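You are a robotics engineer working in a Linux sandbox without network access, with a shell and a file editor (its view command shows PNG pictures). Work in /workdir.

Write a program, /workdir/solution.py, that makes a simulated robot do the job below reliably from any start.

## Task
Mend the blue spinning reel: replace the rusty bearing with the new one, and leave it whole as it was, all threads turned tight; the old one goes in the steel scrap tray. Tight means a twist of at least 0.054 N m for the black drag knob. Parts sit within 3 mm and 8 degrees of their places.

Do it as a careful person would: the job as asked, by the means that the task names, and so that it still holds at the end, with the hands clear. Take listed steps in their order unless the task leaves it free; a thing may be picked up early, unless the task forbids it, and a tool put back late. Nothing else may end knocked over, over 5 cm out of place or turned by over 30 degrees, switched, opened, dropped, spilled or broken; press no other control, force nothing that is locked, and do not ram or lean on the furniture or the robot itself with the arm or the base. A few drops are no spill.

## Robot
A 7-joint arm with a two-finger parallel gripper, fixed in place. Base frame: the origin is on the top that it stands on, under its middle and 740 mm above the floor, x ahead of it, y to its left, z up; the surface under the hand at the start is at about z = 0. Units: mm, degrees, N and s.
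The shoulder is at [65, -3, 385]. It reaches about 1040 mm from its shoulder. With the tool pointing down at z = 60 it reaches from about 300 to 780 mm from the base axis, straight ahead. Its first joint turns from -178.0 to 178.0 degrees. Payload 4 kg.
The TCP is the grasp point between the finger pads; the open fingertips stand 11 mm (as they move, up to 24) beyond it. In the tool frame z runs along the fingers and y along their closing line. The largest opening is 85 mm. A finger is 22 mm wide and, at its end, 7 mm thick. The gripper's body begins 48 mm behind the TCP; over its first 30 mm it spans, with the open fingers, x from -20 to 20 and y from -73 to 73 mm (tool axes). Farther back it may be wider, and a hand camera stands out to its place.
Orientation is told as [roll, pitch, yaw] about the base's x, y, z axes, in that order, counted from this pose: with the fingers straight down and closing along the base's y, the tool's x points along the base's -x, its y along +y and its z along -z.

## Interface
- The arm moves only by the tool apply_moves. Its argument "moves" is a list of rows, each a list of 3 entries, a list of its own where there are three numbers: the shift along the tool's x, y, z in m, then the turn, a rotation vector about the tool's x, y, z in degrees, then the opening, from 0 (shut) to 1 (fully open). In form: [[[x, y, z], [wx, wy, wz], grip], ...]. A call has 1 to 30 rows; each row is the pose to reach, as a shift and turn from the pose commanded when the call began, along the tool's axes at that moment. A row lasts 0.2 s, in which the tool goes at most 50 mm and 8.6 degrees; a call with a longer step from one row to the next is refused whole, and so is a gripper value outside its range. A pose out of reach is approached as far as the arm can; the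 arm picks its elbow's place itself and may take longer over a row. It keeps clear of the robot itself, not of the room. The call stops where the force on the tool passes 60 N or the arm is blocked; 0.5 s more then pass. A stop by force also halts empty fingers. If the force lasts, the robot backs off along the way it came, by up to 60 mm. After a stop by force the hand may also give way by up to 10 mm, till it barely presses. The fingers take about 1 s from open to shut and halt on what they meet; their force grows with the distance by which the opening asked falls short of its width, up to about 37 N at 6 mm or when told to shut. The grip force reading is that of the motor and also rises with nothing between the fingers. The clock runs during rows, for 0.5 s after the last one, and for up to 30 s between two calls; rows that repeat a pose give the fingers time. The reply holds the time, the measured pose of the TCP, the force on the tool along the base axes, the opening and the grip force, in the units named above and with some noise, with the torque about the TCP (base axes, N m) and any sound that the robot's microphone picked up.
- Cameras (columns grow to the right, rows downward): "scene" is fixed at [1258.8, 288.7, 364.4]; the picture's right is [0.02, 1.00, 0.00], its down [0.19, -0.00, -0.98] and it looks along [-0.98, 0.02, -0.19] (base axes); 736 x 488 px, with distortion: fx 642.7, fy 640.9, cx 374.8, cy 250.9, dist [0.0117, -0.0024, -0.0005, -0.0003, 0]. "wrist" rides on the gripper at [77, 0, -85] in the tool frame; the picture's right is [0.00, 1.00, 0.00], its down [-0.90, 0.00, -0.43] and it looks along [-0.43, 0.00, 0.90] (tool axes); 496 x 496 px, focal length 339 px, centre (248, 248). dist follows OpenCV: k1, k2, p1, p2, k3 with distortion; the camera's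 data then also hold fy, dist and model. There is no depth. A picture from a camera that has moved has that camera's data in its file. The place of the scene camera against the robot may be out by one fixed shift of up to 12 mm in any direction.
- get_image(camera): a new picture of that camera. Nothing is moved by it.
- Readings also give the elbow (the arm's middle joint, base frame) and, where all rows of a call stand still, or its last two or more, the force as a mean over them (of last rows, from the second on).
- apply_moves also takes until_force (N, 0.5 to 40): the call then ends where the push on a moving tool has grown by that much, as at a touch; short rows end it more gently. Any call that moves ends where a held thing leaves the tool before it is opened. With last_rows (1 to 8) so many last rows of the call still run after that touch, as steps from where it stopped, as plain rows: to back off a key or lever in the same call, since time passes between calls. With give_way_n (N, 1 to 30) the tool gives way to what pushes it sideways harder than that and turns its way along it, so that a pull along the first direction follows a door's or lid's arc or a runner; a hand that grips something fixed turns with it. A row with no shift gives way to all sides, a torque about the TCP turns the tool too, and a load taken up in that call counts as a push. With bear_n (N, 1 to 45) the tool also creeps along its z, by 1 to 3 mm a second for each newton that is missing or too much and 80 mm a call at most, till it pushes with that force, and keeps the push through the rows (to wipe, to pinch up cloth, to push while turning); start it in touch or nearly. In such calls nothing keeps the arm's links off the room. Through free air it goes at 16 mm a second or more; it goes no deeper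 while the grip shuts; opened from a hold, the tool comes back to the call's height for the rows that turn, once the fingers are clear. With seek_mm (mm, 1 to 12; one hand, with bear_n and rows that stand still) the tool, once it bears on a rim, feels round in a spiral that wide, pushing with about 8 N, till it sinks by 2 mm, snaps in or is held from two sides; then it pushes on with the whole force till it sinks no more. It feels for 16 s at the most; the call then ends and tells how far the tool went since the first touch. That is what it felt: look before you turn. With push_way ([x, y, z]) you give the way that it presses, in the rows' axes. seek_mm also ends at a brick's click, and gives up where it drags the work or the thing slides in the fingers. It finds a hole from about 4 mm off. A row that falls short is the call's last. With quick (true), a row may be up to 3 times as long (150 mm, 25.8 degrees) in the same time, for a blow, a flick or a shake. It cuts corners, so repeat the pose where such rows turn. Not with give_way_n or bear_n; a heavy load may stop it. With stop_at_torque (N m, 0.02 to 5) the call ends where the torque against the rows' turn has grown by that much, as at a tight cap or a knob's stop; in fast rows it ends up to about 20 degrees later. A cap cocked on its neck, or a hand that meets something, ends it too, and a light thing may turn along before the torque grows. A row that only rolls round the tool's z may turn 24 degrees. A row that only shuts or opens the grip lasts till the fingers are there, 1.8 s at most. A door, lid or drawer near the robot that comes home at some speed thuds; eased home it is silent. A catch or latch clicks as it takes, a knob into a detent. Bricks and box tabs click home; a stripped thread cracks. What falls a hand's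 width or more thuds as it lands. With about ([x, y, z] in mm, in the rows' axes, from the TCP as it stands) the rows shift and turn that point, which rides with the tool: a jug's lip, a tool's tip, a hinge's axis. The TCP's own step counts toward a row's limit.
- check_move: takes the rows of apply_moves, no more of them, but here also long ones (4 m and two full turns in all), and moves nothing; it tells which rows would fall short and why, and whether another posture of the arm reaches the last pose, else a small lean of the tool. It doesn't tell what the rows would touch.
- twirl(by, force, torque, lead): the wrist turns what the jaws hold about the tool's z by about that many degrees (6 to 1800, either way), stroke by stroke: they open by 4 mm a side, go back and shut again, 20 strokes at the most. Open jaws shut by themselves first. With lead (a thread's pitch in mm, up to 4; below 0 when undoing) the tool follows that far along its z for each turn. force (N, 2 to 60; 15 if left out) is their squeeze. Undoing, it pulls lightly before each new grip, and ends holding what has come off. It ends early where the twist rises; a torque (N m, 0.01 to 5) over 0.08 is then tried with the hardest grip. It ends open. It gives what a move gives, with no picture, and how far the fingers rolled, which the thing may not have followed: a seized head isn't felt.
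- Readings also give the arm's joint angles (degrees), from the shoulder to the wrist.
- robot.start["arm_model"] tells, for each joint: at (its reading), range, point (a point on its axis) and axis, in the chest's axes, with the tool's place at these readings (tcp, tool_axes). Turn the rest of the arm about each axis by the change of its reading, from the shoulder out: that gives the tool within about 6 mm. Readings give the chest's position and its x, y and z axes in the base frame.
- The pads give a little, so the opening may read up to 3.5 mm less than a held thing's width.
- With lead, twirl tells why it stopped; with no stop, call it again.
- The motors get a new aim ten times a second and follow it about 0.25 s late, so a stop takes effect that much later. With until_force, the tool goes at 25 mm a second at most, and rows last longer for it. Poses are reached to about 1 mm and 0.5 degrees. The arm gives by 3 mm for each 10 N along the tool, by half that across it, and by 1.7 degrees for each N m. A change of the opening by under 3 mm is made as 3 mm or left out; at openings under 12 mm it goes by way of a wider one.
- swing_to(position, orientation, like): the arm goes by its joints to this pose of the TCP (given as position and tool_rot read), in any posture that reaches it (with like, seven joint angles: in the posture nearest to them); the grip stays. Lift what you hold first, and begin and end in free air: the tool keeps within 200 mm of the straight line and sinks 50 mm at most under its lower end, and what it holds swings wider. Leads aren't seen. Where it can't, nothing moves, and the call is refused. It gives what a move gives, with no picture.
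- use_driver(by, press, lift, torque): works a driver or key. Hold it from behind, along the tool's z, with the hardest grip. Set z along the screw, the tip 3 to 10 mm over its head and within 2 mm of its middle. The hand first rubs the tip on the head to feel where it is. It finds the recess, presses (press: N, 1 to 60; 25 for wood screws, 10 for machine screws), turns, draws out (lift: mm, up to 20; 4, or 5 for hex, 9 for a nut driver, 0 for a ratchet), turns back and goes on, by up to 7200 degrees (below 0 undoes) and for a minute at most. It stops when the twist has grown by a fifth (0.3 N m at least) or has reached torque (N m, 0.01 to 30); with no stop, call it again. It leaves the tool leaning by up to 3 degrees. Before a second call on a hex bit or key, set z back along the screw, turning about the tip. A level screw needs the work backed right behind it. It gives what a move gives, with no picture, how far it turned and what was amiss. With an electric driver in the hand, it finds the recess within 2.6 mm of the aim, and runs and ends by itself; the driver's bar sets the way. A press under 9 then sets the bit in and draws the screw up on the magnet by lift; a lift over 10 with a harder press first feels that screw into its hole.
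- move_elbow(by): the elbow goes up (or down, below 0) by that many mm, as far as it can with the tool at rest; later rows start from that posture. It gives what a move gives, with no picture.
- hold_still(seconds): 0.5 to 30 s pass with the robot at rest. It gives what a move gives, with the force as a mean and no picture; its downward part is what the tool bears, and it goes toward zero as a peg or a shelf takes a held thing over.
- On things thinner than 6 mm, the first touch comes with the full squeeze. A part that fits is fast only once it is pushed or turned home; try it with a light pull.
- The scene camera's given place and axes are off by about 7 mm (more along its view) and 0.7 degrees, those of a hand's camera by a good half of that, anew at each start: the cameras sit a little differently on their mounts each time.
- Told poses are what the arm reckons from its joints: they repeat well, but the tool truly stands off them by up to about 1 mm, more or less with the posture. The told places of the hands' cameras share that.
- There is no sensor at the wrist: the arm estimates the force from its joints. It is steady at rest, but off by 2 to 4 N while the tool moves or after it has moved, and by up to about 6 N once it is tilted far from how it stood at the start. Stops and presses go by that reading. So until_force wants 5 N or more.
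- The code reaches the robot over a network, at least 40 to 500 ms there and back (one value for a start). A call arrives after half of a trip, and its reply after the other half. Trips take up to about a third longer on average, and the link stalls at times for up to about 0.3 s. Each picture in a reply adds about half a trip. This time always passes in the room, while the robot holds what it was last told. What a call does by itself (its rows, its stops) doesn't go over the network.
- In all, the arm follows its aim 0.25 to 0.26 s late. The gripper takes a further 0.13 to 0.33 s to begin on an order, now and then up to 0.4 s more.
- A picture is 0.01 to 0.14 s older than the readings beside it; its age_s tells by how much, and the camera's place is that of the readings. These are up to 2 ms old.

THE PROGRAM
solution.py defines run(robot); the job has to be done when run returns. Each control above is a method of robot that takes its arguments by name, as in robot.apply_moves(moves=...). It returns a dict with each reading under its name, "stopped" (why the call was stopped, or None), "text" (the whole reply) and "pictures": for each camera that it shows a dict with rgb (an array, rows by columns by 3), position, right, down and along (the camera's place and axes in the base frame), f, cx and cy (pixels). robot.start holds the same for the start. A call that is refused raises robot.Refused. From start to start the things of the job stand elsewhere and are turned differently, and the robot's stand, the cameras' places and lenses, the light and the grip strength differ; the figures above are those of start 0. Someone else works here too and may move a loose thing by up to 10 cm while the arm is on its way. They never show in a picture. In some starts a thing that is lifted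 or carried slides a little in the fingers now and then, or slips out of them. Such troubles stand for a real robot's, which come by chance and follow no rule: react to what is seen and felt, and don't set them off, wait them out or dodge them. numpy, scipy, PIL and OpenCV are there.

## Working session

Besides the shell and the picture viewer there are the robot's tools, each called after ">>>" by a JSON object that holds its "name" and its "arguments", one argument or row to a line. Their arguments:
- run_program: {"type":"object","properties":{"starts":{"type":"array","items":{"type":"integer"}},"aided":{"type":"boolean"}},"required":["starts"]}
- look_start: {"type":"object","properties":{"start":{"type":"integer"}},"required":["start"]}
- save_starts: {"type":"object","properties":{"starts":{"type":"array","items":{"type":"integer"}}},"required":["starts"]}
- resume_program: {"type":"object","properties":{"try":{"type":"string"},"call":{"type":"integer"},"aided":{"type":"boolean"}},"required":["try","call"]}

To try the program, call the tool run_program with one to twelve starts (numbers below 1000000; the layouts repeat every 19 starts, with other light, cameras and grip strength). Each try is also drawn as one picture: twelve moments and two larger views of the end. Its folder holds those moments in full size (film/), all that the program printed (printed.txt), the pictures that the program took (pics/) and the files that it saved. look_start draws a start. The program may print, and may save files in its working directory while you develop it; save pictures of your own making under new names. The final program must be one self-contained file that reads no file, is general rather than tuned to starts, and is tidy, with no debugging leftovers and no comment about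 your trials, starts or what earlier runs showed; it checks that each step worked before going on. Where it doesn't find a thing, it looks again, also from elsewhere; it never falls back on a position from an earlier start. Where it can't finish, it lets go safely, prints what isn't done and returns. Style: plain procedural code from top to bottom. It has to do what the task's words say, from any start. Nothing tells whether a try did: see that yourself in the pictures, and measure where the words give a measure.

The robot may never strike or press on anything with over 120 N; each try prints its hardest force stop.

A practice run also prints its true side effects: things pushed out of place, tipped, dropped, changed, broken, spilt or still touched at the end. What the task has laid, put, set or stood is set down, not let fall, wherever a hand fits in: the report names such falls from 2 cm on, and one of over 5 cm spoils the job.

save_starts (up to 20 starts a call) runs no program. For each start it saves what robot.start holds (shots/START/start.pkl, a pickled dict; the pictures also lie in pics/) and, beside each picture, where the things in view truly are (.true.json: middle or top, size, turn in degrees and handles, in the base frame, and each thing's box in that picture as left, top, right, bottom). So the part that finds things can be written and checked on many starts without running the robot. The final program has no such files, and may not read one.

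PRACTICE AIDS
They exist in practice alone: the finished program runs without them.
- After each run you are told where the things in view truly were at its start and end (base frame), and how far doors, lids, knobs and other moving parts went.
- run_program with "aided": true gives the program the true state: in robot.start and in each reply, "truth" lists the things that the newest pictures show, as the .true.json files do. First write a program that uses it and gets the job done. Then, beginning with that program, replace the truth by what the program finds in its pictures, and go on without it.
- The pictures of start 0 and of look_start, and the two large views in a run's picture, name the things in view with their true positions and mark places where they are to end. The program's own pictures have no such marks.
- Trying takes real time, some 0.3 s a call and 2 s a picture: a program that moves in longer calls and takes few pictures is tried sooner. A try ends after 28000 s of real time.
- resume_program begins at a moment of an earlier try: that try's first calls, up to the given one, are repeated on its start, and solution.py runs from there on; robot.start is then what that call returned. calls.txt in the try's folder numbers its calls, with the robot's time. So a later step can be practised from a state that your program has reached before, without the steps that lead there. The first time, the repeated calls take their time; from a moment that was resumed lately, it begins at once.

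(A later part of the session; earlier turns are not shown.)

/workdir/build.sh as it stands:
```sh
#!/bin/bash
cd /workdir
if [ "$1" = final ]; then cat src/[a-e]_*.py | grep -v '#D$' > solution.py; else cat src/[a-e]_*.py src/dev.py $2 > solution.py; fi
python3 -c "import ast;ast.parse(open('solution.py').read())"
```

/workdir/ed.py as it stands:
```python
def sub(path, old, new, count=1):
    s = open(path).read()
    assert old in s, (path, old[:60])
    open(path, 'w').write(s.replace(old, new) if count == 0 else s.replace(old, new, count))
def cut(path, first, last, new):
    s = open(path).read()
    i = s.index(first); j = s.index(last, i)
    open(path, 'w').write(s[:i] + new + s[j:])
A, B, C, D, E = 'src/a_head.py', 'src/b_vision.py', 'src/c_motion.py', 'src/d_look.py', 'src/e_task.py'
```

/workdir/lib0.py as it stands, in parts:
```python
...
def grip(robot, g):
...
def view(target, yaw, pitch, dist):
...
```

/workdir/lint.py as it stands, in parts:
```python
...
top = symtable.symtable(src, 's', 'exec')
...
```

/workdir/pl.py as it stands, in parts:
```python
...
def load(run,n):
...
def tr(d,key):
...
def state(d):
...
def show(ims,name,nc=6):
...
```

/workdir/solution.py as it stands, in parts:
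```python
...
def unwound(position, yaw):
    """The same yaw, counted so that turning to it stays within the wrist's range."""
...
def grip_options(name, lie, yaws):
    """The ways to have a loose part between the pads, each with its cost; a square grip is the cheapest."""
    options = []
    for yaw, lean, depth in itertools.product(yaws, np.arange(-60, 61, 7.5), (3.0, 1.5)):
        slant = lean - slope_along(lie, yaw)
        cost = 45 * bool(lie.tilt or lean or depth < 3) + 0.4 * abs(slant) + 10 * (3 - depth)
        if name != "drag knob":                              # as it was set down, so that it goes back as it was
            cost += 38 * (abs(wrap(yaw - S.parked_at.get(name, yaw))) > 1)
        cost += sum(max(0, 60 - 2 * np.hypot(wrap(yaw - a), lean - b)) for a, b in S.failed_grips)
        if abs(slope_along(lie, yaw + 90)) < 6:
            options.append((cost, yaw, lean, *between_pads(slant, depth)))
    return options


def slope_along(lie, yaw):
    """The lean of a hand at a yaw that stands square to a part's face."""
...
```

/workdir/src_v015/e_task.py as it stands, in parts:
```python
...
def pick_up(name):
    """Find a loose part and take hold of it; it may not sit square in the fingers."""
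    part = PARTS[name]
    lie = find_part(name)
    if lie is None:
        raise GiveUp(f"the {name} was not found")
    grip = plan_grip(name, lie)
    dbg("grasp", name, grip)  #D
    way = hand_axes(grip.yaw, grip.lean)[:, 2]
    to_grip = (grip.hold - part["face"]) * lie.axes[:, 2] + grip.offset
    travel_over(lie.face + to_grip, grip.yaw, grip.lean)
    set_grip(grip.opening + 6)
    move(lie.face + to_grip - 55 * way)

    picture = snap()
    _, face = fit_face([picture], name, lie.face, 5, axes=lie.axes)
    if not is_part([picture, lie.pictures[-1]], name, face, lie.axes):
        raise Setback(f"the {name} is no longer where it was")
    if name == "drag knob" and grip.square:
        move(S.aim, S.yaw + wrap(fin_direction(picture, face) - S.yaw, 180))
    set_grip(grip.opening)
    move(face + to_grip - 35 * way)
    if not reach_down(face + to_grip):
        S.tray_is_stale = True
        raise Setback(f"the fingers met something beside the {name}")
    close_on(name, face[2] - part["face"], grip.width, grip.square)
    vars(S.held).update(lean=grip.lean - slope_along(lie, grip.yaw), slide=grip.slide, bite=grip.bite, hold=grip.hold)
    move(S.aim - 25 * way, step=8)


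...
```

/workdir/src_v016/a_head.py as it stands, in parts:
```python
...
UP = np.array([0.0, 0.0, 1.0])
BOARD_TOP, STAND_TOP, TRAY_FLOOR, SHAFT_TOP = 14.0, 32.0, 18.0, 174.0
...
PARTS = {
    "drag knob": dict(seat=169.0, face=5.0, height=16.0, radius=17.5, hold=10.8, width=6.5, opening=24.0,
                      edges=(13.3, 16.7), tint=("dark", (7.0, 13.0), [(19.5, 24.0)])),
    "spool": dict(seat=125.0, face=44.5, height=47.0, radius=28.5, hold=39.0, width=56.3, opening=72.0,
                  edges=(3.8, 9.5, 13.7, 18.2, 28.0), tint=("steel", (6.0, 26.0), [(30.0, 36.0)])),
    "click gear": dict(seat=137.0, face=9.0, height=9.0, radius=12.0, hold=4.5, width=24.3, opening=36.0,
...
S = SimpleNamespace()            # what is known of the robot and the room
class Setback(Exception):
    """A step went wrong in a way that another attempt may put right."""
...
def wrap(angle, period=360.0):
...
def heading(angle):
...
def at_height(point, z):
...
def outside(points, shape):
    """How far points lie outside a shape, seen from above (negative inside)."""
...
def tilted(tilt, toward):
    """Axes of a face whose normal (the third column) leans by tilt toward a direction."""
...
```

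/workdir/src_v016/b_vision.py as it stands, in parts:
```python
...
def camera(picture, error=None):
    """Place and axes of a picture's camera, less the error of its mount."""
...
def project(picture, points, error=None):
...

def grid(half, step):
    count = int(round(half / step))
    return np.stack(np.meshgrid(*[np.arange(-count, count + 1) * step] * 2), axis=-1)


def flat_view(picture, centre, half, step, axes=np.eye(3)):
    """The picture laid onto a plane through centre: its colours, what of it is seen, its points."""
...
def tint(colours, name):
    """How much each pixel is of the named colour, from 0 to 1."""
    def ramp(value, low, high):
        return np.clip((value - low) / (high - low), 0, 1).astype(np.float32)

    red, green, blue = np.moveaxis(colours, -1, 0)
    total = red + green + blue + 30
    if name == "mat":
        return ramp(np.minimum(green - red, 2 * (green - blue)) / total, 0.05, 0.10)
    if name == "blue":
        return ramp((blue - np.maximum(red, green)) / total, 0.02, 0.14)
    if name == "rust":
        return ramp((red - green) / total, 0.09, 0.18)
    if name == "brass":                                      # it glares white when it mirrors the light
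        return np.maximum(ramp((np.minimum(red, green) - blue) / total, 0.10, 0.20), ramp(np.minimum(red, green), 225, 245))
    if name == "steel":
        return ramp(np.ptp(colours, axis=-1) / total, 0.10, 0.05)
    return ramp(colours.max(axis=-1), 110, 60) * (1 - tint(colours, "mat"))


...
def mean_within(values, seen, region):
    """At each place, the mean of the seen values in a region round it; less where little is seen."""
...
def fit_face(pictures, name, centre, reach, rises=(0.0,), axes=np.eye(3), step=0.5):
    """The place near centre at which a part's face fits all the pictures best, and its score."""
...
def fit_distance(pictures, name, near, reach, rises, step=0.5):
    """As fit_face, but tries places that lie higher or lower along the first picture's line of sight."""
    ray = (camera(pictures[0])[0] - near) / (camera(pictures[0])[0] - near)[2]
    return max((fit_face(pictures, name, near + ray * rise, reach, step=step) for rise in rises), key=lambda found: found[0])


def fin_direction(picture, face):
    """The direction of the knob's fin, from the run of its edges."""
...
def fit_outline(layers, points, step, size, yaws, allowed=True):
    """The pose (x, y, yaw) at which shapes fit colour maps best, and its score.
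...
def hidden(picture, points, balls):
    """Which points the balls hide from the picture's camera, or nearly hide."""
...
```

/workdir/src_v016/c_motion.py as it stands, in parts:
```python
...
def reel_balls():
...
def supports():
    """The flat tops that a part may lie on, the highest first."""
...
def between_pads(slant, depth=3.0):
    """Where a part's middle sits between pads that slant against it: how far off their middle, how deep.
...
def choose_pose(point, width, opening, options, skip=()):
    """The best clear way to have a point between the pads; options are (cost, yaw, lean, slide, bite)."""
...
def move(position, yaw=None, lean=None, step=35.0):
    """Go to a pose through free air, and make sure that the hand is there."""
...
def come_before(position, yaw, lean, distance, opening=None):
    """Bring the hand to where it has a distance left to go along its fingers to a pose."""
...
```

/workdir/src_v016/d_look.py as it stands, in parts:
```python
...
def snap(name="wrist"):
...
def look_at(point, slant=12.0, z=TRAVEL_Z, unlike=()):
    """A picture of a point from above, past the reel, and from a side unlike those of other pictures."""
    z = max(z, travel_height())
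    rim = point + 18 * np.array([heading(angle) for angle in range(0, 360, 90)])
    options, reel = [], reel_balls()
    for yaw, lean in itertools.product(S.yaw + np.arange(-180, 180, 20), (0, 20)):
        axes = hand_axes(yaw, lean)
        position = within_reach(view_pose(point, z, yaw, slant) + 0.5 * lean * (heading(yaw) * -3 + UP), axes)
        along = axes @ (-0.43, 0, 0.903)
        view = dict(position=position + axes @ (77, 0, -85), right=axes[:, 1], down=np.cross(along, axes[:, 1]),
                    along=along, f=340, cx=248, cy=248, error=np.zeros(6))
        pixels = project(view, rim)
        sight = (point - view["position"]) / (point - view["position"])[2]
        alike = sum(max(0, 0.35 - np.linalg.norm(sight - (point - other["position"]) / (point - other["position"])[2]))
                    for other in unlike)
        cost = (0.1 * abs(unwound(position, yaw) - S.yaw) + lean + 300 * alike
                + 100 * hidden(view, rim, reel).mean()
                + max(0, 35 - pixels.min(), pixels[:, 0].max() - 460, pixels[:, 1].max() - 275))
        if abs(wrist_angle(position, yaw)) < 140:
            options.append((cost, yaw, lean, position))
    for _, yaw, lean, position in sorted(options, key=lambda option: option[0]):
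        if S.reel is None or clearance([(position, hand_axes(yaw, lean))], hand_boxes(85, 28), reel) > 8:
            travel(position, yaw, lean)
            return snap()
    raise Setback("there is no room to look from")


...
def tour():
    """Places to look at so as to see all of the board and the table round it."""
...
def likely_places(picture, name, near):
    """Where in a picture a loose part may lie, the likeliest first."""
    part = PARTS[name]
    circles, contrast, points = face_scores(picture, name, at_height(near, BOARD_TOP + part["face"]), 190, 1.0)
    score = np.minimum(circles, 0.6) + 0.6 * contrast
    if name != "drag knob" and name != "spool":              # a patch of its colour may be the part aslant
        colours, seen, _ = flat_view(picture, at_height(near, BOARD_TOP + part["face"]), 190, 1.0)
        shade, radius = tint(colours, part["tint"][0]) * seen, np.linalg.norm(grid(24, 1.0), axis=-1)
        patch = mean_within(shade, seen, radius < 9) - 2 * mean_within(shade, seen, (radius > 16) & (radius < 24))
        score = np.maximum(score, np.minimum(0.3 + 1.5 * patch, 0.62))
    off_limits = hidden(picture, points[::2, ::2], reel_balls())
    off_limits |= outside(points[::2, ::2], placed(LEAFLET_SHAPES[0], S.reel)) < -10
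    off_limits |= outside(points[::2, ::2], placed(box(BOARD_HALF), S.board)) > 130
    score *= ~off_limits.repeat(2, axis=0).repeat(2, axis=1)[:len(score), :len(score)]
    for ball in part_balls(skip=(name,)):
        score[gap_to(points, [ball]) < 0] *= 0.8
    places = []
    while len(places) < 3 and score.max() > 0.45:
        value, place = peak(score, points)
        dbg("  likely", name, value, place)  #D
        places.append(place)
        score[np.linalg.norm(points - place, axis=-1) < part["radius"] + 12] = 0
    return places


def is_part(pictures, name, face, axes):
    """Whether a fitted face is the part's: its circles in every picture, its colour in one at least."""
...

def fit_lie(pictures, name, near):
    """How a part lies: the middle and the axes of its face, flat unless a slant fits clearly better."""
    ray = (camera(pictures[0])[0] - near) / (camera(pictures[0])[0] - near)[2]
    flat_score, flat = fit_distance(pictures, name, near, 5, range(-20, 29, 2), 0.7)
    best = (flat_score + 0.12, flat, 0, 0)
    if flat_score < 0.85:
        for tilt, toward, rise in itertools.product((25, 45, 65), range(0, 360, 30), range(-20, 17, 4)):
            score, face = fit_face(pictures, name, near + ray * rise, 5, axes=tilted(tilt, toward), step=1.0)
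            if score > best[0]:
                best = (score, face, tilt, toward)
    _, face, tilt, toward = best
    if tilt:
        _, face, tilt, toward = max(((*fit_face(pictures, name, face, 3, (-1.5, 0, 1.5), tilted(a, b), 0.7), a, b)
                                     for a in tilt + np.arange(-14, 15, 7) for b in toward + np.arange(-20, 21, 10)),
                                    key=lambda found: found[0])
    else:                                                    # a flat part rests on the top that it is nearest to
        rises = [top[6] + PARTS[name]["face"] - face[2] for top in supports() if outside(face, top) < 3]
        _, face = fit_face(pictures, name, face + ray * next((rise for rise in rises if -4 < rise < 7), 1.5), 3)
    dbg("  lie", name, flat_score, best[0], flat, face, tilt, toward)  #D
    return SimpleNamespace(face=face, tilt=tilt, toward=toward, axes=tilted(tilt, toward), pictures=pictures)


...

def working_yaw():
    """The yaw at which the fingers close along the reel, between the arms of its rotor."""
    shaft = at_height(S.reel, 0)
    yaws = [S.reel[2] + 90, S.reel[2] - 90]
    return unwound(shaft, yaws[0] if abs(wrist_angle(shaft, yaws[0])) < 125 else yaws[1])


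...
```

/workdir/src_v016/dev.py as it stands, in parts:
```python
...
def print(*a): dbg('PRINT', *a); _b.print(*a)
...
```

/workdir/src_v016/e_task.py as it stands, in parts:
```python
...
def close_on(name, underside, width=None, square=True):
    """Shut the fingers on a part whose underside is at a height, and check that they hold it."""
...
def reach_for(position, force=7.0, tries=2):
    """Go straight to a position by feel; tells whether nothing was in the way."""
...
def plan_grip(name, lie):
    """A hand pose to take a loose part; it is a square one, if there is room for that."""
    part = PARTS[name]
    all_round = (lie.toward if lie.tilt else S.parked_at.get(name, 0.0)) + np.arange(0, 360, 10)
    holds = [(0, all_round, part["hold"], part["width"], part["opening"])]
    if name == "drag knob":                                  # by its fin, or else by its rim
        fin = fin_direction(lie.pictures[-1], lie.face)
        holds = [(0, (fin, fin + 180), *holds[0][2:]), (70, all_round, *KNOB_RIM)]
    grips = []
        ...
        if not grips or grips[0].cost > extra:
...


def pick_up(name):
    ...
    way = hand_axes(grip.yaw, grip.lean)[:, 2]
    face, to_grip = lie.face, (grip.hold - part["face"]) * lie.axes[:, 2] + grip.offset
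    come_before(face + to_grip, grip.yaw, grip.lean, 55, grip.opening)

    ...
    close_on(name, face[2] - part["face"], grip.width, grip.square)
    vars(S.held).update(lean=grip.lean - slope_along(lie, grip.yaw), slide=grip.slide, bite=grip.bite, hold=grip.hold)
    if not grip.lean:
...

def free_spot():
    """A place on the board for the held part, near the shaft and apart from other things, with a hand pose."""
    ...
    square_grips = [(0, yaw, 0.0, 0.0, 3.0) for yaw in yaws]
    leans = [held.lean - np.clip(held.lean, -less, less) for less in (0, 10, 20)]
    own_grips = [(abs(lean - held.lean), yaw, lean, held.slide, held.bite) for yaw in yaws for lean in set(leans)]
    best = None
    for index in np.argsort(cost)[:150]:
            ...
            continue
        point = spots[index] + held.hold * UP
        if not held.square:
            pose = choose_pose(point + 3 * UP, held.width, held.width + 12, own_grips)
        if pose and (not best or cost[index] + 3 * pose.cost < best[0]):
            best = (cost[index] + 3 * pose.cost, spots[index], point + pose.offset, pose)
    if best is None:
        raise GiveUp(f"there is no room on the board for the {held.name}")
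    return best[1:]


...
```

View /workdir/runs/016_start17/film.png

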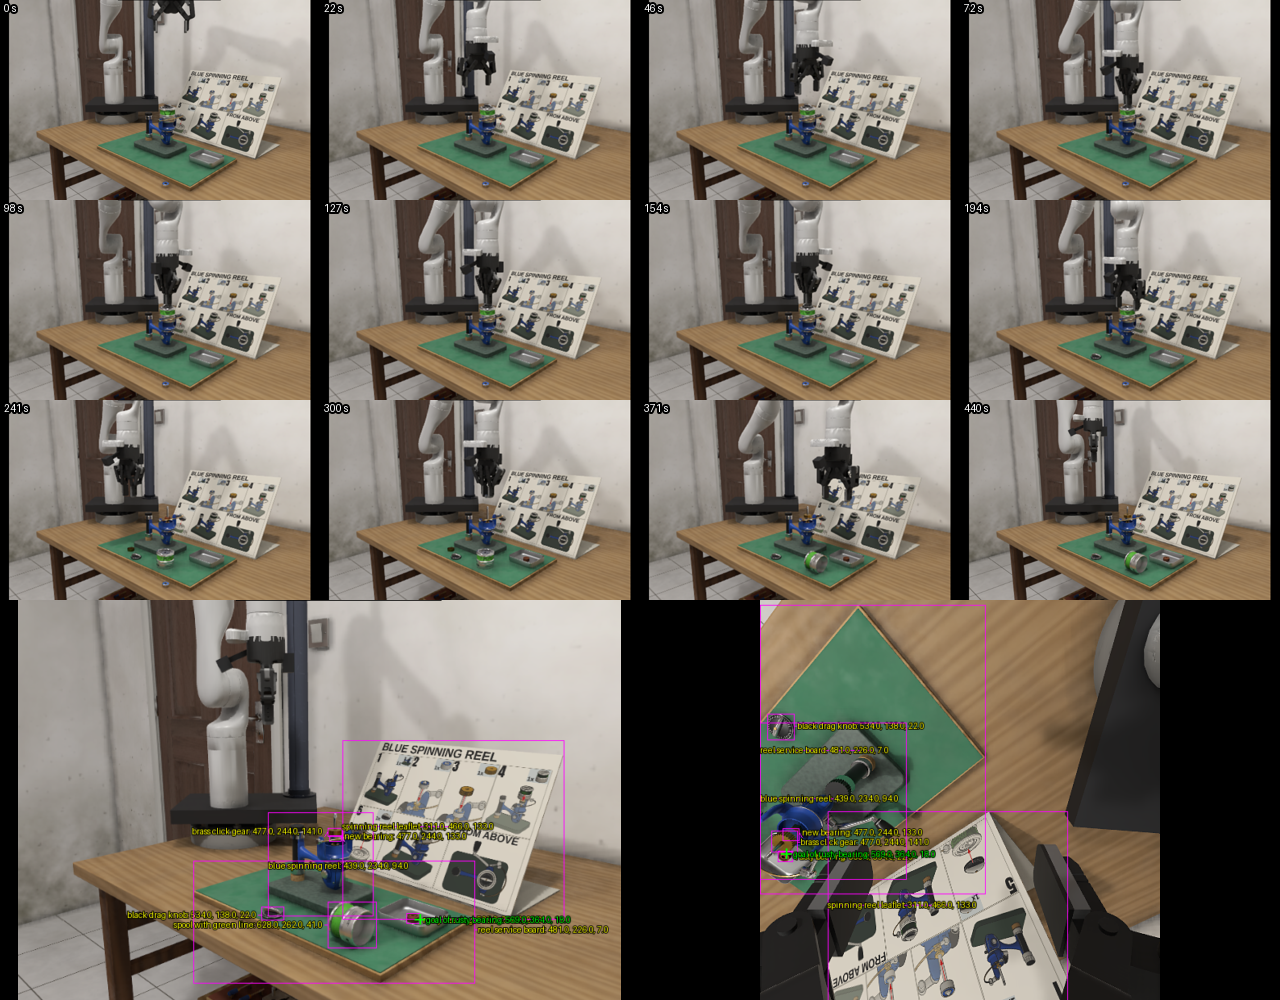

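```bash
cd /workdir && cat > moved.py <<'EOF'
import re,sys,glob,numpy as np
for f in sorted(sum([glob.glob(f'runs/{r}_start*/log.txt') for r in sys.argv[1:]],[])):
    last={}; pos=None; L=open(f).read().split('\n'); held_between={}
    for i,l in enumerate(L):
        m=re.match(r'   \..*\(\d+\) \[([^\]]*)\].* w ([\d.]+)',l)
        if m: pos=m.group(1)
        if l.startswith('PIC'):
            for n,c in re.findall(r'(\w+) \[([^\]]*)\] t',l):
                c=np.array(eval(c),float)
                if n in last and np.linalg.norm(c[:2]-last[n][0][:2])>12 and last[n][0][2]<60 and c[2]<60:
                    mid=[x for x in L[last[n][1]:i] if x.startswith(('PRINT','spot'))]
                    print(f[5:16],n,last[n][0],'->',c,'d=%d'%np.linalg.norm(c-last[n][0]),'| tcp',last[n][2],'->',pos,'|',[x[:50] for x in mid])
                last[n]=(c,i,pos)
EOF
python3 moved.py 012 013 014 015 016; grep -n "" runs/016_start17/calls.txt | awk -F'[: ]+' '{print}' | sed -n '228,246p' | cut -c1-150
python3 - <<'EOF'
from pl import *
ims=[]
for n in (12,13,16,17,26,27):
    d=load('016_start13',n); c=np.array(tr(d,'new')['centre'],float); q=project(d,c); K=6;H=26
    ims.append(cv2.warpAffine(d['rgb'],np.array([[K,0,K*(H-q[0])],[0,K,K*(H-q[1])]],float),(2*H*K,2*H*K),flags=cv2.INTER_CUBIC)); print(n,camera(d)[0]-c)
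print(tr(d,'new'), d['board'])
show(ims,'m.png',6)
EOF
```

```text
013_start12 new [571. 265.  18.] -> [643. 268.  18.] d=72 | tcp 578.2, 285.2, 94.0 -> 505.2, 277.4, 232.1 | ['PRINT the fingers closed to 0.0 mm and missed the ']
013_start12 new [577. 271.  18.] -> [642. 405.   4.] d=149 | tcp 583.5, 291.3, 93.7 -> 550.7, 178.7, 241.9 | ['spot new bearing [569.63 264.85  14.  ] offset=[ 1', 'PRINT the new bearing slipped out of the fingers; ']
014_start9/ gear [700.  99.  18.] -> [716. 131.  19.] d=35 | tcp 748.5, 76.4, 232.0 -> 700.1, 99.2, 94.0 | []
014_start9/ gear [716. 131.  19.] -> [722. 145.  18.] d=15 | tcp 700.1, 99.2, 94.0 -> 642.1, 132.2, 231.9 | ['PRINT the click gear is no longer where it was; tr']
015_start11 spool [569. -64.  38.] -> [515. -40.  38.] d=59 | tcp 595.6, -91.3, 232.7 -> 568.2, -64.4, 125.2 | []
015_start11 spool [515. -40.  38.] -> [487. -27.  38.] d=30 | tcp 568.2, -64.4, 125.2 -> 521.4, -16.8, 231.8 | ['PRINT the spool is no longer where it was; trying ']
015_start4/ new [687.  63.  18.] -> [730. 149.  18.] d=96 | tcp 687.9, 63.5, 94.8 -> 636.8, 106.6, 231.5 | ['PRINT the fingers closed to 0.0 mm and missed the ']
015_start5/ knob [ 599. -255.   22.] -> [ 674. -228.   22.] d=79 | tcp 600.0, -255.0, 100.9 -> 538.9, -225.9, 232.0 | ['PRINT the fingers closed to 0.0 mm and missed the ']
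015_start6/ gear [549. 360.  18.] -> [526. 306.  18.] d=58 | tcp 550.3, 358.5, 94.1 -> 532.8, 422.9, 231.0 | ['PRINT the fingers closed to 0.0 mm and missed the ']
015_start8/ knob [532. 470.  22.] -> [533. 337.  40.] d=134 | tcp 531.4, 471.7, 101.6 -> 495.0, 358.0, 242.2 | ['PRINT the drag knob slipped out of the fingers; tr']
016_start16 knob [552. 459.  22.] -> [485. 478.  22.] d=69 | tcp 550.0, 459.0, 101.0 -> 515.1, 353.9, 232.6 | ['PRINT the fingers closed to 0.0 mm and missed the ']
016_start17 spool [595. 232.  38.] -> [628. 262.  41.] d=44 | tcp 595.7, 231.5, 124.5 -> 460.8, 258.7, 231.6 | ['PRINT the fingers closed to 0.0 mm and missed the ']
228:228 357.0 s get_image
229:229 357.9 s apply_moves
230:230 360.3 s apply_moves
231:231 362.1 s apply_moves
232:232 364.1 s apply_moves
233:233 366.1 s apply_moves
234:234 367.5 s apply_moves
235:235 367.5 s get_image
236:236 368.8 s apply_moves
237:237 369.6 s apply_moves
238:238 369.7 s get_image
239:239 370.9 s apply_moves
240:240 370.9 s get_image
241:241 372.5 s apply_moves
242:242 372.6 s get_image
243:243 377.8 s apply_moves
244:244 377.8 s get_image
245:245 384.7 s apply_moves
246:246 384.7 s get_image
12 [-10.61 -82.31 297.84]
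13 [ 96.18 -87.52 299.85]
16 [143.42 -39.59 298.77]
17 [  64.48 -115.28  299.45]
26 [ 90.63 -69.5  329.37]
27 [287.6  -68.87 298.14]
{'name': 'new bearing', 'centre': [370.0, 514.0, 11.0], 'size': [20.0, 20.0, 9.0], 'yaw': 155.0, 'tilt': 52, 'foot_top_z': [-3.0, 24.0]} [494.48 383.13   0.  ]
```

View /workdir/m.png

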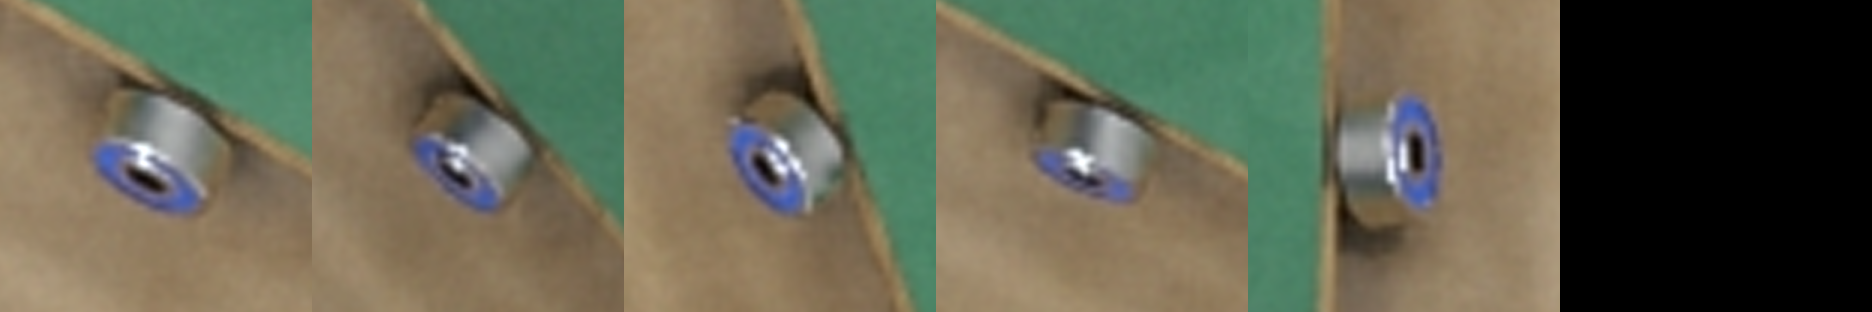

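```bash
cd /workdir && python3 - <<'EOF'
from pl import *
ims=[]
for n in range(46,75):
    try: d=load('016_start17',n)
    except: break
    t=tr(d,'spool')
    if not t: continue
    c=np.array(t['centre'],float); q=project(d,c); K=3;H=52
    if not (20<q[0]<476 and 20<q[1]<400): continue
    ims.append(cv2.warpAffine(d['rgb'],np.array([[K,0,K*(H-q[0])],[0,K,K*(H-q[1])]],float),(2*H*K,2*H*K),flags=cv2.INTER_CUBIC)); print(n,camera(d)[0]-c)
print(t)
show(ims[:12],'m.png',6)
EOF
grep -n "get_image" runs/016_start13/calls.txt | sed -n '10,16p'
```

```text
46 [-116.69  -59.18  273.32]
47 [-29.5  -40.96 274.21]
48 [  0.1    7.14 273.91]
50 [-197.92  129.81  273.96]
56 [-89.4  187.72 274.14]
57 [ 27.5  152.72 273.74]
58 [-73.37  96.06 274.64]
60 [ -7.88  24.85 273.53]
61 [-100.17  117.35  274.04]
{'name': 'spool with green line', 'centre': [628.0, 262.0, 41.0], 'size': [57.0, 55.0, 47.0], 'yaw': -43.0, 'tilt': 89, 'foot_top_z': [5.0, 77.0]}
20:20 32.8 s get_image
22:22 34.5 s get_image
24:24 36.5 s get_image
27:27 39.3 s get_image
30:30 44.6 s get_image
32:32 47.4 s get_image
34:34 50.8 s get_image
```

View /workdir/m.png

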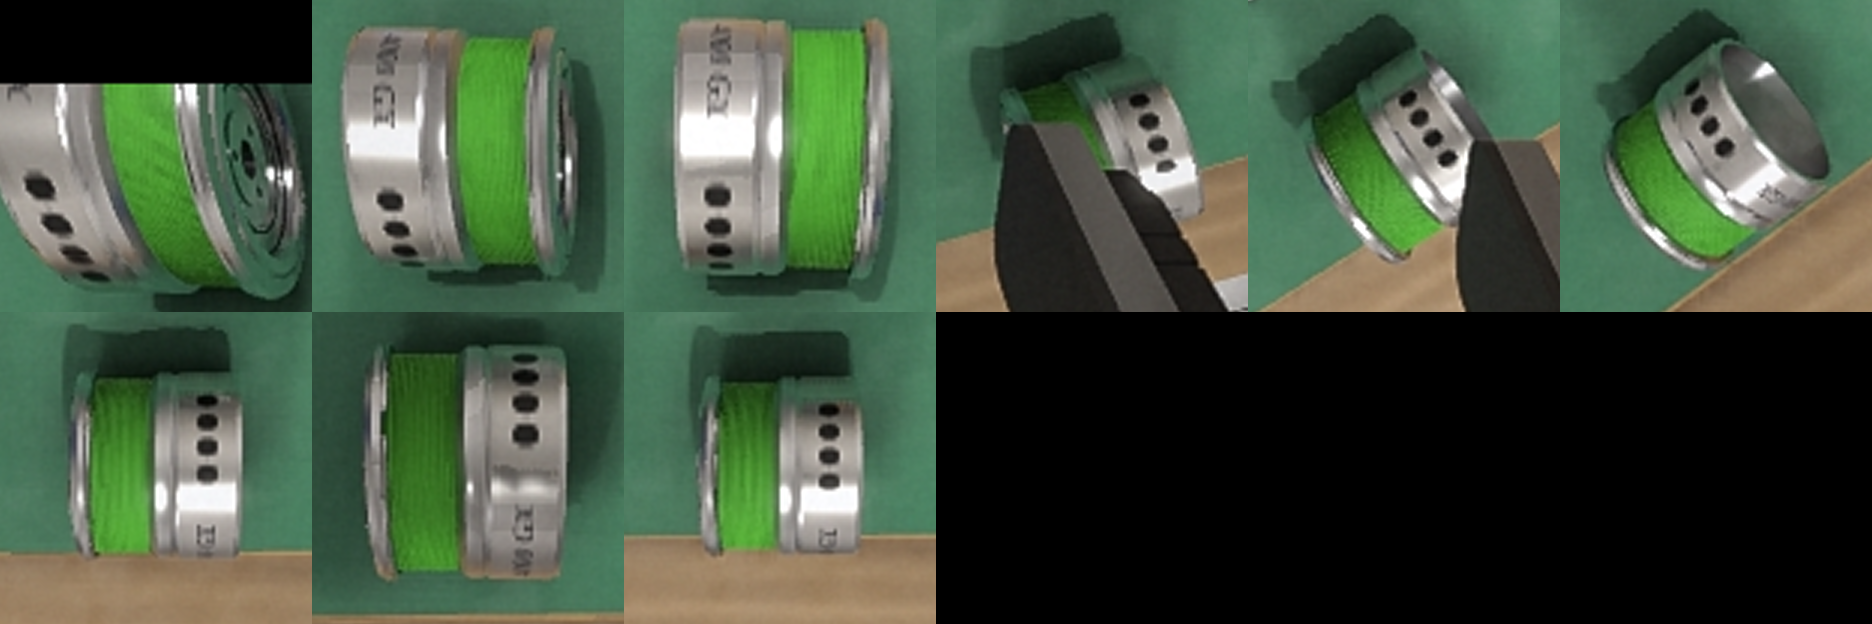

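```bash
cd /workdir && cat > e2.py <<'EOF'
from ed import *
sub(B, '''def grid(half, step):''', '''def sight(picture, point):
    """The direction from a point to a picture's camera."""
    return (camera(picture)[0] - point) / math.dist(camera(picture)[0], point)


def in_sight(picture, point, z):
    """The point at height z that a picture shows where it shows another point."""
    return point + sight(picture, point) * (z - point[2]) / sight(picture, point)[2]


def grid(half, step):''')
sub(B, '''    if name == "blue":''', '''    if name == "line":
        return ramp((green - np.maximum(red, 1.6 * blue)) / total, 0.05, 0.15)
    if name == "blue":''')
sub(B, '''    ray = (camera(pictures[0])[0] - near) / (camera(pictures[0])[0] - near)[2]
    return max((fit_face(pictures, name, near + ray * rise, reach, step=step) for rise in rises), key=lambda found: found[0])
''', '''    fits = [fit_face(pictures, name, in_sight(pictures[0], near, near[2] + rise), reach, step=step) for rise in rises]
    return max(fits, key=lambda found: found[0])
''')
sub(D, '''        sight = (point - view["position"]) / (point - view["position"])[2]
        alike = sum(max(0, 0.35 - np.linalg.norm(sight - (point - other["position"]) / (point - other["position"])[2]))
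                    for other in unlike)
''', '''        alike = sum(max(0, max(0.35, slant / 38) - math.dist(sight(view, point), sight(other, point))) for other in unlike)
''')
sub(D, '''    if name != "drag knob" and name != "spool":              # a patch of its colour may be the part aslant
        colours, seen, _ = flat_view(picture, at_height(near, BOARD_TOP + part["face"]), 190, 1.0)
        shade, radius = tint(colours, part["tint"][0]) * seen, np.linalg.norm(grid(24, 1.0), axis=-1)
        patch = mean_within(shade, seen, radius < 9) - 2 * mean_within(shade, seen, (radius > 16) & (radius < 24))
        score = np.maximum(score, np.minimum(0.3 + 1.5 * patch, 0.62))
''', '''    colours, seen, _ = flat_view(picture, at_height(near, BOARD_TOP + part["face"]), 190, 1.0)
    shade = tint(colours, "line" if name == "spool" else part["tint"][0])
    radius = np.linalg.norm(grid(2 * part["radius"], 1.0), axis=-1) / part["radius"]
    patch = mean_within(shade, seen, radius < 0.9) - 2 * mean_within(shade, seen, (radius > 1.5) & (radius < 2))
    score = np.maximum(score, np.minimum(0.3 + 1.5 * patch, 0.6) + 0.02 * patch)   # a patch may be the part aslant
''')
cut(D, "def fit_lie(", "def working_yaw(", '''def lie_of(pictures, face, tilt=0.0, toward=0.0):
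    """How a part lies: the middle and the axes of its face, and the pictures that show this."""
    return SimpleNamespace(face=face, tilt=tilt, toward=toward, axes=tilted(tilt, toward), pictures=pictures)


def flat_lie(pictures, name, near):
    """The best fit of a part that lies flat, on the top that it is nearest to, and its score."""
    score, face = fit_distance(pictures, name, near, 5, range(-20, 29, 2), 0.7)
    heights = [top[6] + PARTS[name]["face"] for top in supports() if outside(face, top) < 3]
    z = next((z for z in heights if -4 < z - face[2] < 7), face[2] + 1.5)
    _, face = fit_face(pictures, name, in_sight(pictures[0], face, z), 3)
    dbg("  flat", name, score, face)  #D
    return score, lie_of(pictures, face)


def slanted_lie(pictures, name, near):
    """The best fit of a part that lies aslant, in the two pictures that face it most, and its score."""
    def fit(centre, reach, rises, tilt, toward, step):
        axes = tilted(tilt, toward)
        facing = sorted(pictures, key=lambda picture: -sight(picture, centre) @ axes[:, 2])[:2]
        score, face = fit_face(facing, name, centre, reach, rises, axes, step)
        return score, lie_of(facing, face, tilt, toward)

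    fits = [fit(in_sight(pictures[0], near, z), 8, (0,), tilt, toward, 1.0)
            for tilt, toward, z in itertools.product((20, 40, 60), range(0, 360, 30), range(8, 50, 4))]
    for spread in (10, 4):
        _, lie = max(fits, key=lambda found: found[0])
        fits = [fit(lie.face, 3, (-1.5, 0, 1.5), lie.tilt + spread * a, lie.toward + spread * b, 0.7)
                for a, b in itertools.product((-1, 0, 1), (-2, -1, 0, 1, 2))]
    score, lie = max(fits, key=lambda found: found[0])
    dbg("  slanted", name, score, lie.face, lie.tilt, lie.toward)  #D
    return score, lie


def toppled_spool(picture, near):
    """How the spool lies if it is on its side, from the band of its line beside its steel skirt; else None."""
    part = PARTS["spool"]
    floor = next(top[6] for top in supports() if outside(near, top) < 0)
    colours, seen, points = flat_view(picture, at_height(near, floor + part["radius"] + 14), 75, 1.0)
    line, band, skirt = tint(colours, "line"), (10, 0, 0, 7, 24, 0), (-12, 0, 0, 10, 22, 0)
    layers = [(line, seen, 1, band, None), (line, seen, -1, (*band[:5], 6), band),
              (tint(colours, "steel"), seen, 0.5, skirt, None)]
    _, pose = fit_outline(layers, points, 1.0, 42, range(0, 360, 8))
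    score, pose = fit_outline(layers, points, 1.0, 42, pose[2] + np.arange(-5, 5.1, 1))
    dbg("  toppled", score, pose)  #D
    face = at_height(pose, floor + part["radius"] - 1) + (part["face"] - part["height"] / 2) * heading(pose[2])
    return lie_of([picture], face, 90.0, pose[2]) if score > 1.0 else None


def examine(name, place, picture):
    """Look at a likely place from more sides; tells how the part lies there, or None if it is not there."""
    pictures = [picture, look_at(place, 24, unlike=[picture])]
    score, lie = flat_lie(pictures, name, place)
    flat = is_part(pictures, name, lie.face, lie.axes)
    if flat and (score > 0.8 or name == "spool"):
        return lie
    if name == "spool":
        return toppled_spool(look_at(place, 0), place)
    for _ in range(2):
        pictures.append(look_at(place, 30, unlike=pictures[1:]))
    slanted_score, slanted = slanted_lie(pictures, name, place)
    flat_score, _ = fit_face(slanted.pictures, name, lie.face, 3, (-2, 0, 2), step=0.7)
    dbg("  flat again", flat_score)  #D
    if slanted.tilt > 12 and slanted_score > max(flat_score + 0.12, 0.6):
        return slanted if is_part(slanted.pictures, name, slanted.face, slanted.axes) else None
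    return lie if flat else None


def find_part(name):
    """Look for a loose part where it was last, then all round; tells how it lies."""
    pictures, tried = [], []
    for spot in ([S.last_seen[name]] if name in S.last_seen else []) + 2 * tour():
        pictures.append(look_at(spot, 2, unlike=pictures[-8:-7]))
        for place in likely_places(pictures[-1], name, spot):
            if sum(np.linalg.norm(place - other) < 12 for other in tried) >= 2:
                continue
            tried.append(place)
            lie = examine(name, place, pictures[-1])
            if lie:
                middle = lie.face - (PARTS[name]["face"] - PARTS[name]["height"] / 2) * lie.axes[:, 2]
                S.places[name] = S.last_seen[name] = middle - PARTS[name]["height"] / 2 * UP
                return lie
    S.places.pop(name, None)
    return None


def see_again(name, lie):
    """Make sure that a part still lies where it did, if the camera has a view of its face, and refine its place."""
    picture = snap()
    if sight(picture, lie.face) @ lie.axes[:, 2] > 0.7 and not hidden(picture, lie.face, reel_balls() + (0, 0, 0, 5)):
        _, face = fit_face([picture], name, lie.face, 5, axes=lie.axes)
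        dbg("  again", face - lie.face)  #D
        if not is_part([picture, lie.pictures[-1]], name, face, lie.axes):
            raise Setback(f"the {name} is no longer where it was")
        lie.face, lie.pictures = face, [*lie.pictures, picture]


''')
cut(E, "    face, to_grip = lie.face,", "    vars(S.held).update(lean=grip.lean", '''    to_grip = (grip.hold - part["face"]) * lie.axes[:, 2] + grip.offset
    come_before(lie.face + to_grip, grip.yaw, grip.lean, 55, grip.opening)
    see_again(name, lie)
    if name == "drag knob" and grip.square:
        move(S.aim, S.yaw + wrap(fin_direction(lie.pictures[-1], lie.face) - S.yaw, 180))
    position = lie.face + to_grip
    free = reach_for(position - (part["height"] - grip.hold + 8) * way)
    if free:                                                 # the fingertips are now just over the part
        see_again(name, lie)
        if math.dist(lie.face + to_grip, position) > 3:
            raise Setback(f"the {name} has moved")
    S.failed_grips.append((grip.yaw, grip.lean))
    if not (free and reach_for(position)):
        S.tray_is_stale = True
        raise Setback(f"the fingers met something beside the {name}")
    close_on(name, lie.face[2] - part["face"], grip.width, grip.square)
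''')
EOF
python3 e2.py && ./build.sh && python3 lint.py | tail -4
cat > t14.py <<'EOF'
from pl import *
import time
def dbg(*a): print(*a)
for n in (47,48,56,57,58,60,61):
    d=load('016_start17',n); state(d); S.places={}
    c=np.array(tr(d,'spool')['centre'],float)
    print(n, sight(d,c)); pl=likely_places(d,'spool',c+(20,10,0))
    t=time.time(); l=toppled_spool(d,c+(8,-6,0)); print(None if l is None else (l.face,l.toward), time.time()-t)
print('upright')
for n in (43,44,45):
    d=load('016_start17',n); state(d); S.places={}
    c=np.array(tr(d,'spool')['centre'],float); pl=likely_places(d,'spool',c+(20,10,0)); toppled_spool(d,c)
P=[load('016_start13',n) for n in (12,13,16,17,26,27)]; state(P[0])
t=time.time(); s,l=slanted_lie([P[0],P[1],P[2],P[5]],'new bearing',np.array([369.67,510.97,23.])); print(time.time()-t); is_part(l.pictures,'new bearing',l.face,l.axes)
EOF
python3 t14.py
```

```text
BAD CALL fit 834
BAD CALL fit 838
S attrs not initialised ['__dict__', 'aim', 'aim_axes', 'axes', 'lean', 'position', 'reply']
long lines [1530, 1532, 1542, 1543, 1545]
47 [-0.11 -0.15  0.98]
(array([614.27, 247.89,  41.5 ]), np.float64(224.0)) 0.4300234317779541
48 [0.   0.03 1.  ]
(array([612.98, 247.31,  41.5 ]), np.float64(224.0)) 0.42672085762023926
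56 [-0.26  0.55  0.8 ]
(array([609.04, 251.72,  41.5 ]), np.float64(218.0)) 0.43749547004699707
57 [0.09 0.49 0.87]
(array([607.96, 250.45,  41.5 ]), np.float64(216.0)) 0.42651796340942383
58 [-0.24  0.32  0.92]
(array([609.25, 251.86,  41.5 ]), np.float64(222.0)) 0.4394052028656006
60 [-0.03  0.09  1.  ]
(array([611.7 , 248.72,  41.5 ]), np.float64(223.0)) 0.42942333221435547
61 [-0.32  0.37  0.87]
(array([609.47, 251.71,  41.5 ]), np.float64(223.0)) 0.42037129402160645
upright
1.8417479991912842
```

```bash
cd /workdir && python3 - <<'EOF'
from ed import *
sub(D,"    def fit(centre, reach, rises, tilt, toward, step):","    def fit_at(centre, reach, rises, tilt, toward, step):")
sub(D,"fits = [fit(in_sight","fits = [fit_at(in_sight")
sub(D,"fits = [fit(lie.face","fits = [fit_at(lie.face")
EOF
sed -i 's/^def dbg(\*a): print(\*a)/import pl; pl.dbg=print/' t14.py; python3 t14.py
```

```text
47 [-0.11 -0.15  0.98]
  likely spool 0.6067118324863836 [618.46 251.83  58.5 ]
  toppled 1.3776838990143467 [629.37 262.48 224.  ]
(array([614.27, 247.89,  41.5 ]), np.float64(224.0)) 0.41426634788513184
48 [0.   0.03 1.  ]
  likely spool 0.6071305119124639 [620.59 255.18  58.5 ]
  toppled 1.3770307286130024 [628.09 261.9  224.  ]
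(array([612.98, 247.31,  41.5 ]), np.float64(224.0)) 0.415604829788208
56 [-0.26  0.55  0.8 ]
  likely spool 0.6076503868635652 [616.54 263.42  58.5 ]
  toppled 1.2606131905772782 [625.59 264.65 218.  ]
(array([609.04, 251.72,  41.5 ]), np.float64(218.0)) 0.4132981300354004
57 [0.09 0.49 0.87]
  likely spool 0.6075783113085655 [619.58 261.3   58.5 ]
  toppled 1.235202046089237 [624.95 262.79 216.  ]
(array([607.96, 250.45,  41.5 ]), np.float64(216.0)) 0.42754197120666504
58 [-0.24  0.32  0.92]
  likely spool 0.6074478547597195 [616.86 261.15  58.5 ]
  toppled 1.3345852178945339 [624.86 265.91 222.  ]
(array([609.25, 251.86,  41.5 ]), np.float64(222.0)) 0.41994643211364746
60 [-0.03  0.09  1.  ]
  likely spool 0.6073280354308347 [618.94 256.44  58.5 ]
  toppled 1.3554962179773606 [627.06 263.04 223.  ]
(array([611.7 , 248.72,  41.5 ]), np.float64(223.0)) 0.4222850799560547
61 [-0.32  0.37  0.87]
  likely spool 0.6074150850225309 [615.61 262.39  58.5 ]
  toppled 1.310826651491066 [624.83 266.03 223.  ]
(array([609.47, 251.71,  41.5 ]), np.float64(223.0)) 0.41649818420410156
upright
  likely spool 1.1406632423400878 [595.69 230.8   58.5 ]
  toppled 0.5 [534.5 231.5  -5. ]
  likely spool 1.019708190955328 [595.41 230.35  58.5 ]
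  likely spool 0.4799651960593683 [556.55 332.27  58.5 ]
  toppled 0.5027353541956081 [609.54 215.39 311.  ]
  likely spool 0.9362228306616759 [595.2  230.79  58.5 ]
  likely spool 0.4842634307712341 [485.81 175.29  58.5 ]
  toppled 0.5266941220744472 [608.69 213.3  305.  ]
  slanted new bearing 0.6994773842091222 [369.44 517.06  12.28] 50 94
1.79923677444458
  is_part new bearing [369.44 517.06  12.28] [-0.05  0.76  0.64] [0.43 0.42] [0.58 0.57]
```

```bash
cd /workdir && python3 - <<'EOF'
from ed import *
sub(D,'''    picture = snap()
    if sight(picture, lie.face) @ lie.axes[:, 2] > 0.7 and not hidden(picture, lie.face, reel_balls() + (0, 0, 0, 5)):
''','''    picture = snap()
    in_view = sight(picture, lie.face) @ lie.axes[:, 2] > 0.7 and not hidden(picture, lie.face, reel_balls() + (0, 0, 0, 5))
    if in_view and lie.tilt < 90:
''')
sub(E,"if abs(slope_along(lie, yaw + 90)) < 6:","if abs(slant) < 62 and abs(slope_along(lie, yaw + 90)) < 6:")
EOF
cat > mkres.py <<'EOF'
"""mkres.py run pic first_step 'extra python'  -> res.py, a harness that resumes the job at a step"""
import sys, pickle, numpy as np, re
run, n, first, extra = sys.argv[1], int(sys.argv[2]), int(sys.argv[3]), (sys.argv[4] if len(sys.argv) > 4 else 'pass')
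d = pickle.load(open(f'runs/{run}/p{n:03d}.pkl', 'rb'))
s = int(run.split('start')[1].split('_')[0]) % 19
st = pickle.load(open(f'shots/{s}/start.pkl', 'rb'))
L = lambda a: 'np.array(%r)' % np.round(np.array(a, float), 3).tolist()
stack = {1: 4, 2: 3, 3: 2, 4: 1, 5: 0, 6: 1, 7: 2, 8: 3}[first]
stack = (['rusty bearing' if first < 5 else 'new bearing', 'click gear', 'spool', 'drag knob'])[:stack]
joints = np.array(st['arm_model']['point']) + st['chest position']
open('res.py', 'w').write(f'''
_run2 = run
def run(robot):
    start = dict(robot.start)
    start.setdefault("arm_model", {dict(point=np.array(st['arm_model']['point']).tolist())!r})
    start["arm_model"] = dict(start["arm_model"], at=start["joint angles"])
    class R:
        def __getattr__(s, n): return start if n == "start" else getattr(robot, n)
    _run2(R())
_attempt = attempt; _K = [0]
def attempt(step, *parts):
    _K[0] += 1
    if _K[0] == 1:
        S.links = {L(np.linalg.norm(np.diff([*joints[1::2], st["position"]], axis=0), axis=1))}
        S.shoulder = {L([*joints[0][:2], joints[1][2]])}
        S.yaw = unwound(S.position, S.yaw)
        S.reel, S.board, S.tray, S.camera_error = {L(d['reel'])}, {L(d['board'])}, {L(d['tray'])}, {L(d['error'])}
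        S.places = {{{', '.join('%r: %s' % (k, L(v)) for k, v in d['places'].items())}}}
        S.last_seen = dict(S.places); S.stack = {stack!r}; S.grip = min(1.0, S.reply["width"] / 85); S.first_fin = S.reel[2]
        {extra}
    if _K[0] > {first}: _attempt(step, *parts)
''')
EOF
python3 mkres.py 016_start17 46 7 && ./build.sh dev res.py && tail -22 solution.py
```

```text
    finally: dbg('CPU', _tm.process_time() - t, 'wall', _tm.time() - t1)

_run2 = run
def run(robot):
    start = dict(robot.start)
    start.setdefault("arm_model", {'point': [[60.0, 0.0, -128.3], [61.7, -5.1, 0.0], [154.1, 18.6, 187.6], [240.8, 53.4, 376.3], [399.3, 187.9, 360.5], [481.7, 253.9, 352.0], [481.5, 254.1, 184.6]]})
    start["arm_model"] = dict(start["arm_model"], at=start["joint angles"])
    class R:
        def __getattr__(s, n): return start if n == "start" else getattr(robot, n)
    _run2(R())
_attempt = attempt; _K = [0]
def attempt(step, *parts):
    _K[0] += 1
    if _K[0] == 1:
        S.links = np.array([420.833, 314.362, 309.3])
        S.shoulder = np.array([60.0, 0.1, 384.7])
        S.yaw = unwound(S.position, S.yaw)
        S.reel, S.board, S.tray, S.camera_error = np.array([476.647, 242.512, 45.0]), np.array([482.477, 229.047, 46.0]), np.array([568.221, 364.257, 40.0]), np.array([3.653, -0.337, 2.14, 0.004, -0.136, 0.118])
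        S.places = {'drag knob': np.array([533.572, 138.001, 14.0]), 'spool': np.array([595.61, 230.639, 14.0]), 'rusty bearing': np.array([568.821, 362.205, 18.0])}
        S.last_seen = dict(S.places); S.stack = ['new bearing', 'click gear']; S.grip = min(1.0, S.reply["width"] / 85); S.first_fin = S.reel[2]
        pass
    if _K[0] > 7: _attempt(step, *parts)
```

>>> {"name": "resume_program", "arguments": {
  "try": "016_start17",
  "call": 234,
  "aided": true
}}

```text
start 17: the program ran to its end; ended at 443 s after 69 calls; force stops 0; side effects: none; picture: runs/017_start17/film.png
truly, at the start (base frame, mm): new bearing middle [695.0, 230.0, 4.0], turned 16.0 degrees; spool with green line middle [477.0, 244.0, 148.0], turned 45.0 degrees; black drag knob middle [477.0, 244.0, 177.0], turned 45.0 degrees; scrap top [569.0, 364.0, 18.0], turned 45.0 degrees; blue spinning reel middle [439.0, 234.0, 94.0], turned 45.0 degrees; reel service board middle [481.0, 226.0, 7.0], turned 45.0 degrees; steel scrap tray middle [569.0, 364.0, 24.0], turned 45.0 degrees; spinning reel leaflet middle [311.0, 466.0, 133.0], turned 42.0 degrees
truly, at the end (base frame, mm): new bearing middle [477.0, 244.0, 133.0], turned 21.0 degrees; brass click gear middle [477.0, 244.0, 141.0], turned 44.0 degrees; spool with green line middle [628.0, 262.0, 41.0], turned -43.0 degrees; black drag knob middle [534.0, 138.0, 22.0], turned 60.0 degrees; rusty bearing middle [569.0, 364.0, 22.0], turned 44.0 degrees; scrap top [569.0, 364.0, 18.0], turned 45.0 degrees; steel scrap tray middle [569.0, 364.0, 24.0], turned 45.0 degrees; blue spinning reel middle [439.0, 234.0, 94.0], turned 45.0 degrees; reel service board middle [481.0, 226.0, 7.0], turned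 45.0 degrees; spinning reel leaflet middle [311.0, 466.0, 133.0], turned 42.0 degrees
there is no room to grip the spool; trying again
there is no room to grip the spool; trying again
there is no room to grip the spool; trying again
there is no room to grip the spool; trying again
there is no room to grip the spool; trying again
there is no room to grip the spool; trying again
there is no room to grip the spool; trying again
Stopped: too many attempts failed. Not done: fit the spool; screw the drag knob tight.
```

```bash
cd /workdir && python3 - <<'EOF'
from ed import *
sub(E,'''        if abs(slant) < 62 and abs(slope_along(lie, yaw + 90)) < 6:
            options.append((cost, yaw, lean, *between_pads(slant, depth)))
''','''        if abs(slant) < (91 if lie.tilt == 90 else 62) and abs(slope_along(lie, yaw + 90)) < 6:
            options.append((cost, yaw, lean, *((0.0, 2 * depth) if lie.tilt == 90 else between_pads(slant, depth))))
''')
sub(E,'''    holds = [(0, all_round, part["hold"], part["width"], part["opening"])]
''','''    holds = [(0, all_round, part["height"] / 2 if lie.tilt == 90 else part["hold"], part["width"], part["opening"])]
''')
sub(E,"for less in (0, 10, 20)]","for less in range(0, 41, 10)]")
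sub(E,'''    own_grips = [(abs(lean - held.lean), yaw, lean, held.slide, held.bite) for yaw in yaws for lean in set(leans)]
''','')
sub(E,'''        point = spots[index] + held.hold * UP
        if not held.square:
            pose = choose_pose(point + 3 * UP, held.width, held.width + 12, own_grips)
''','''        point = spots[index] + held.hold * UP
        for lean in [] if held.square else leans:            # what slant is left, the part loses as it is let go
            slant = np.radians(abs(lean - held.lean))
            point = spots[index] + (held.hold * np.cos(slant) + part["radius"] * np.sin(slant)) * UP
            options = [(np.degrees(slant), yaw, lean, held.slide, held.bite) for yaw in yaws]
            pose = choose_pose(point + 3 * UP, held.width, held.width + 12, options)
            if pose:
                break
''')
EOF
cat > t15.py <<'EOF'
from pl import *
import time
d=load('016_start17',48); state(d); st=pickle.load(open('shots/17/start.pkl','rb')); joints=np.array(st['arm_model']['point'])+st['chest position']
S.shoulder=at_height(joints[0], joints[1][2]); S.links=np.linalg.norm(np.diff([*joints[1::2], st["position"]], axis=0), axis=1)
S.parked_at={}; S.failed_grips=[]
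for toward in range(224,584,45):
    S.held=None; S.yaw=135; t=time.time()
    lie=lie_of([d],np.array([628,262,41.5])+21*heading(toward),90.,toward)
    try: g=plan_grip('spool',lie)
    except Setback as e: print(toward,e); continue
    S.places.pop('spool',None); S.yaw=g.yaw
    S.held=SimpleNamespace(name='spool',width=56,square=False,lean=g.lean-slope_along(lie,g.yaw),slide=g.slide,bite=g.bite,hold=g.hold)
    spot,pos,p=free_spot()
    print(toward,'pick',g.yaw-toward,g.lean,'room %.0f'%g.room,'slant %.0f'%S.held.lean,'| put',spot,p.yaw,p.lean,'room %.0f'%p.room,'%.1fs'%(time.time()-t))
EOF
python3 t15.py
```

```text
224 pick 0 15.0 room 20 slant -75 | put [609.49 245.41  14.  ] 104 -55.0 room 39 2.1s
269 pick 180 -52.5 room 39 slant 38 | put [609.49 245.41  14.  ] 299 37.5 room 47 0.1s
314 pick 180 -22.5 room 50 slant 68 | put [609.49 245.41  14.  ] 644 67.5 room 21 0.2s
359 pick 180 -7.5 room 30 slant 82 | put [609.49 245.41  14.  ] 644 72.5 room 19 1.1s
404 pick 180 -7.5 room 24 slant 82 | put [609.49 245.41  14.  ] 644 72.5 room 19 1.3s
449 pick 0 22.5 room 30 slant -68 | put [609.49 245.41  14.  ] 464 -57.5 room 34 1.7s
494 pick 0 7.5 room 24 slant -82 | put [609.49 245.41  14.  ] 479 -52.5 room 46 4.2s
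539 pick 0 7.5 room 28 slant -82 | put [609.49 245.41  14.  ] 479 -52.5 room 46 4.5s
```

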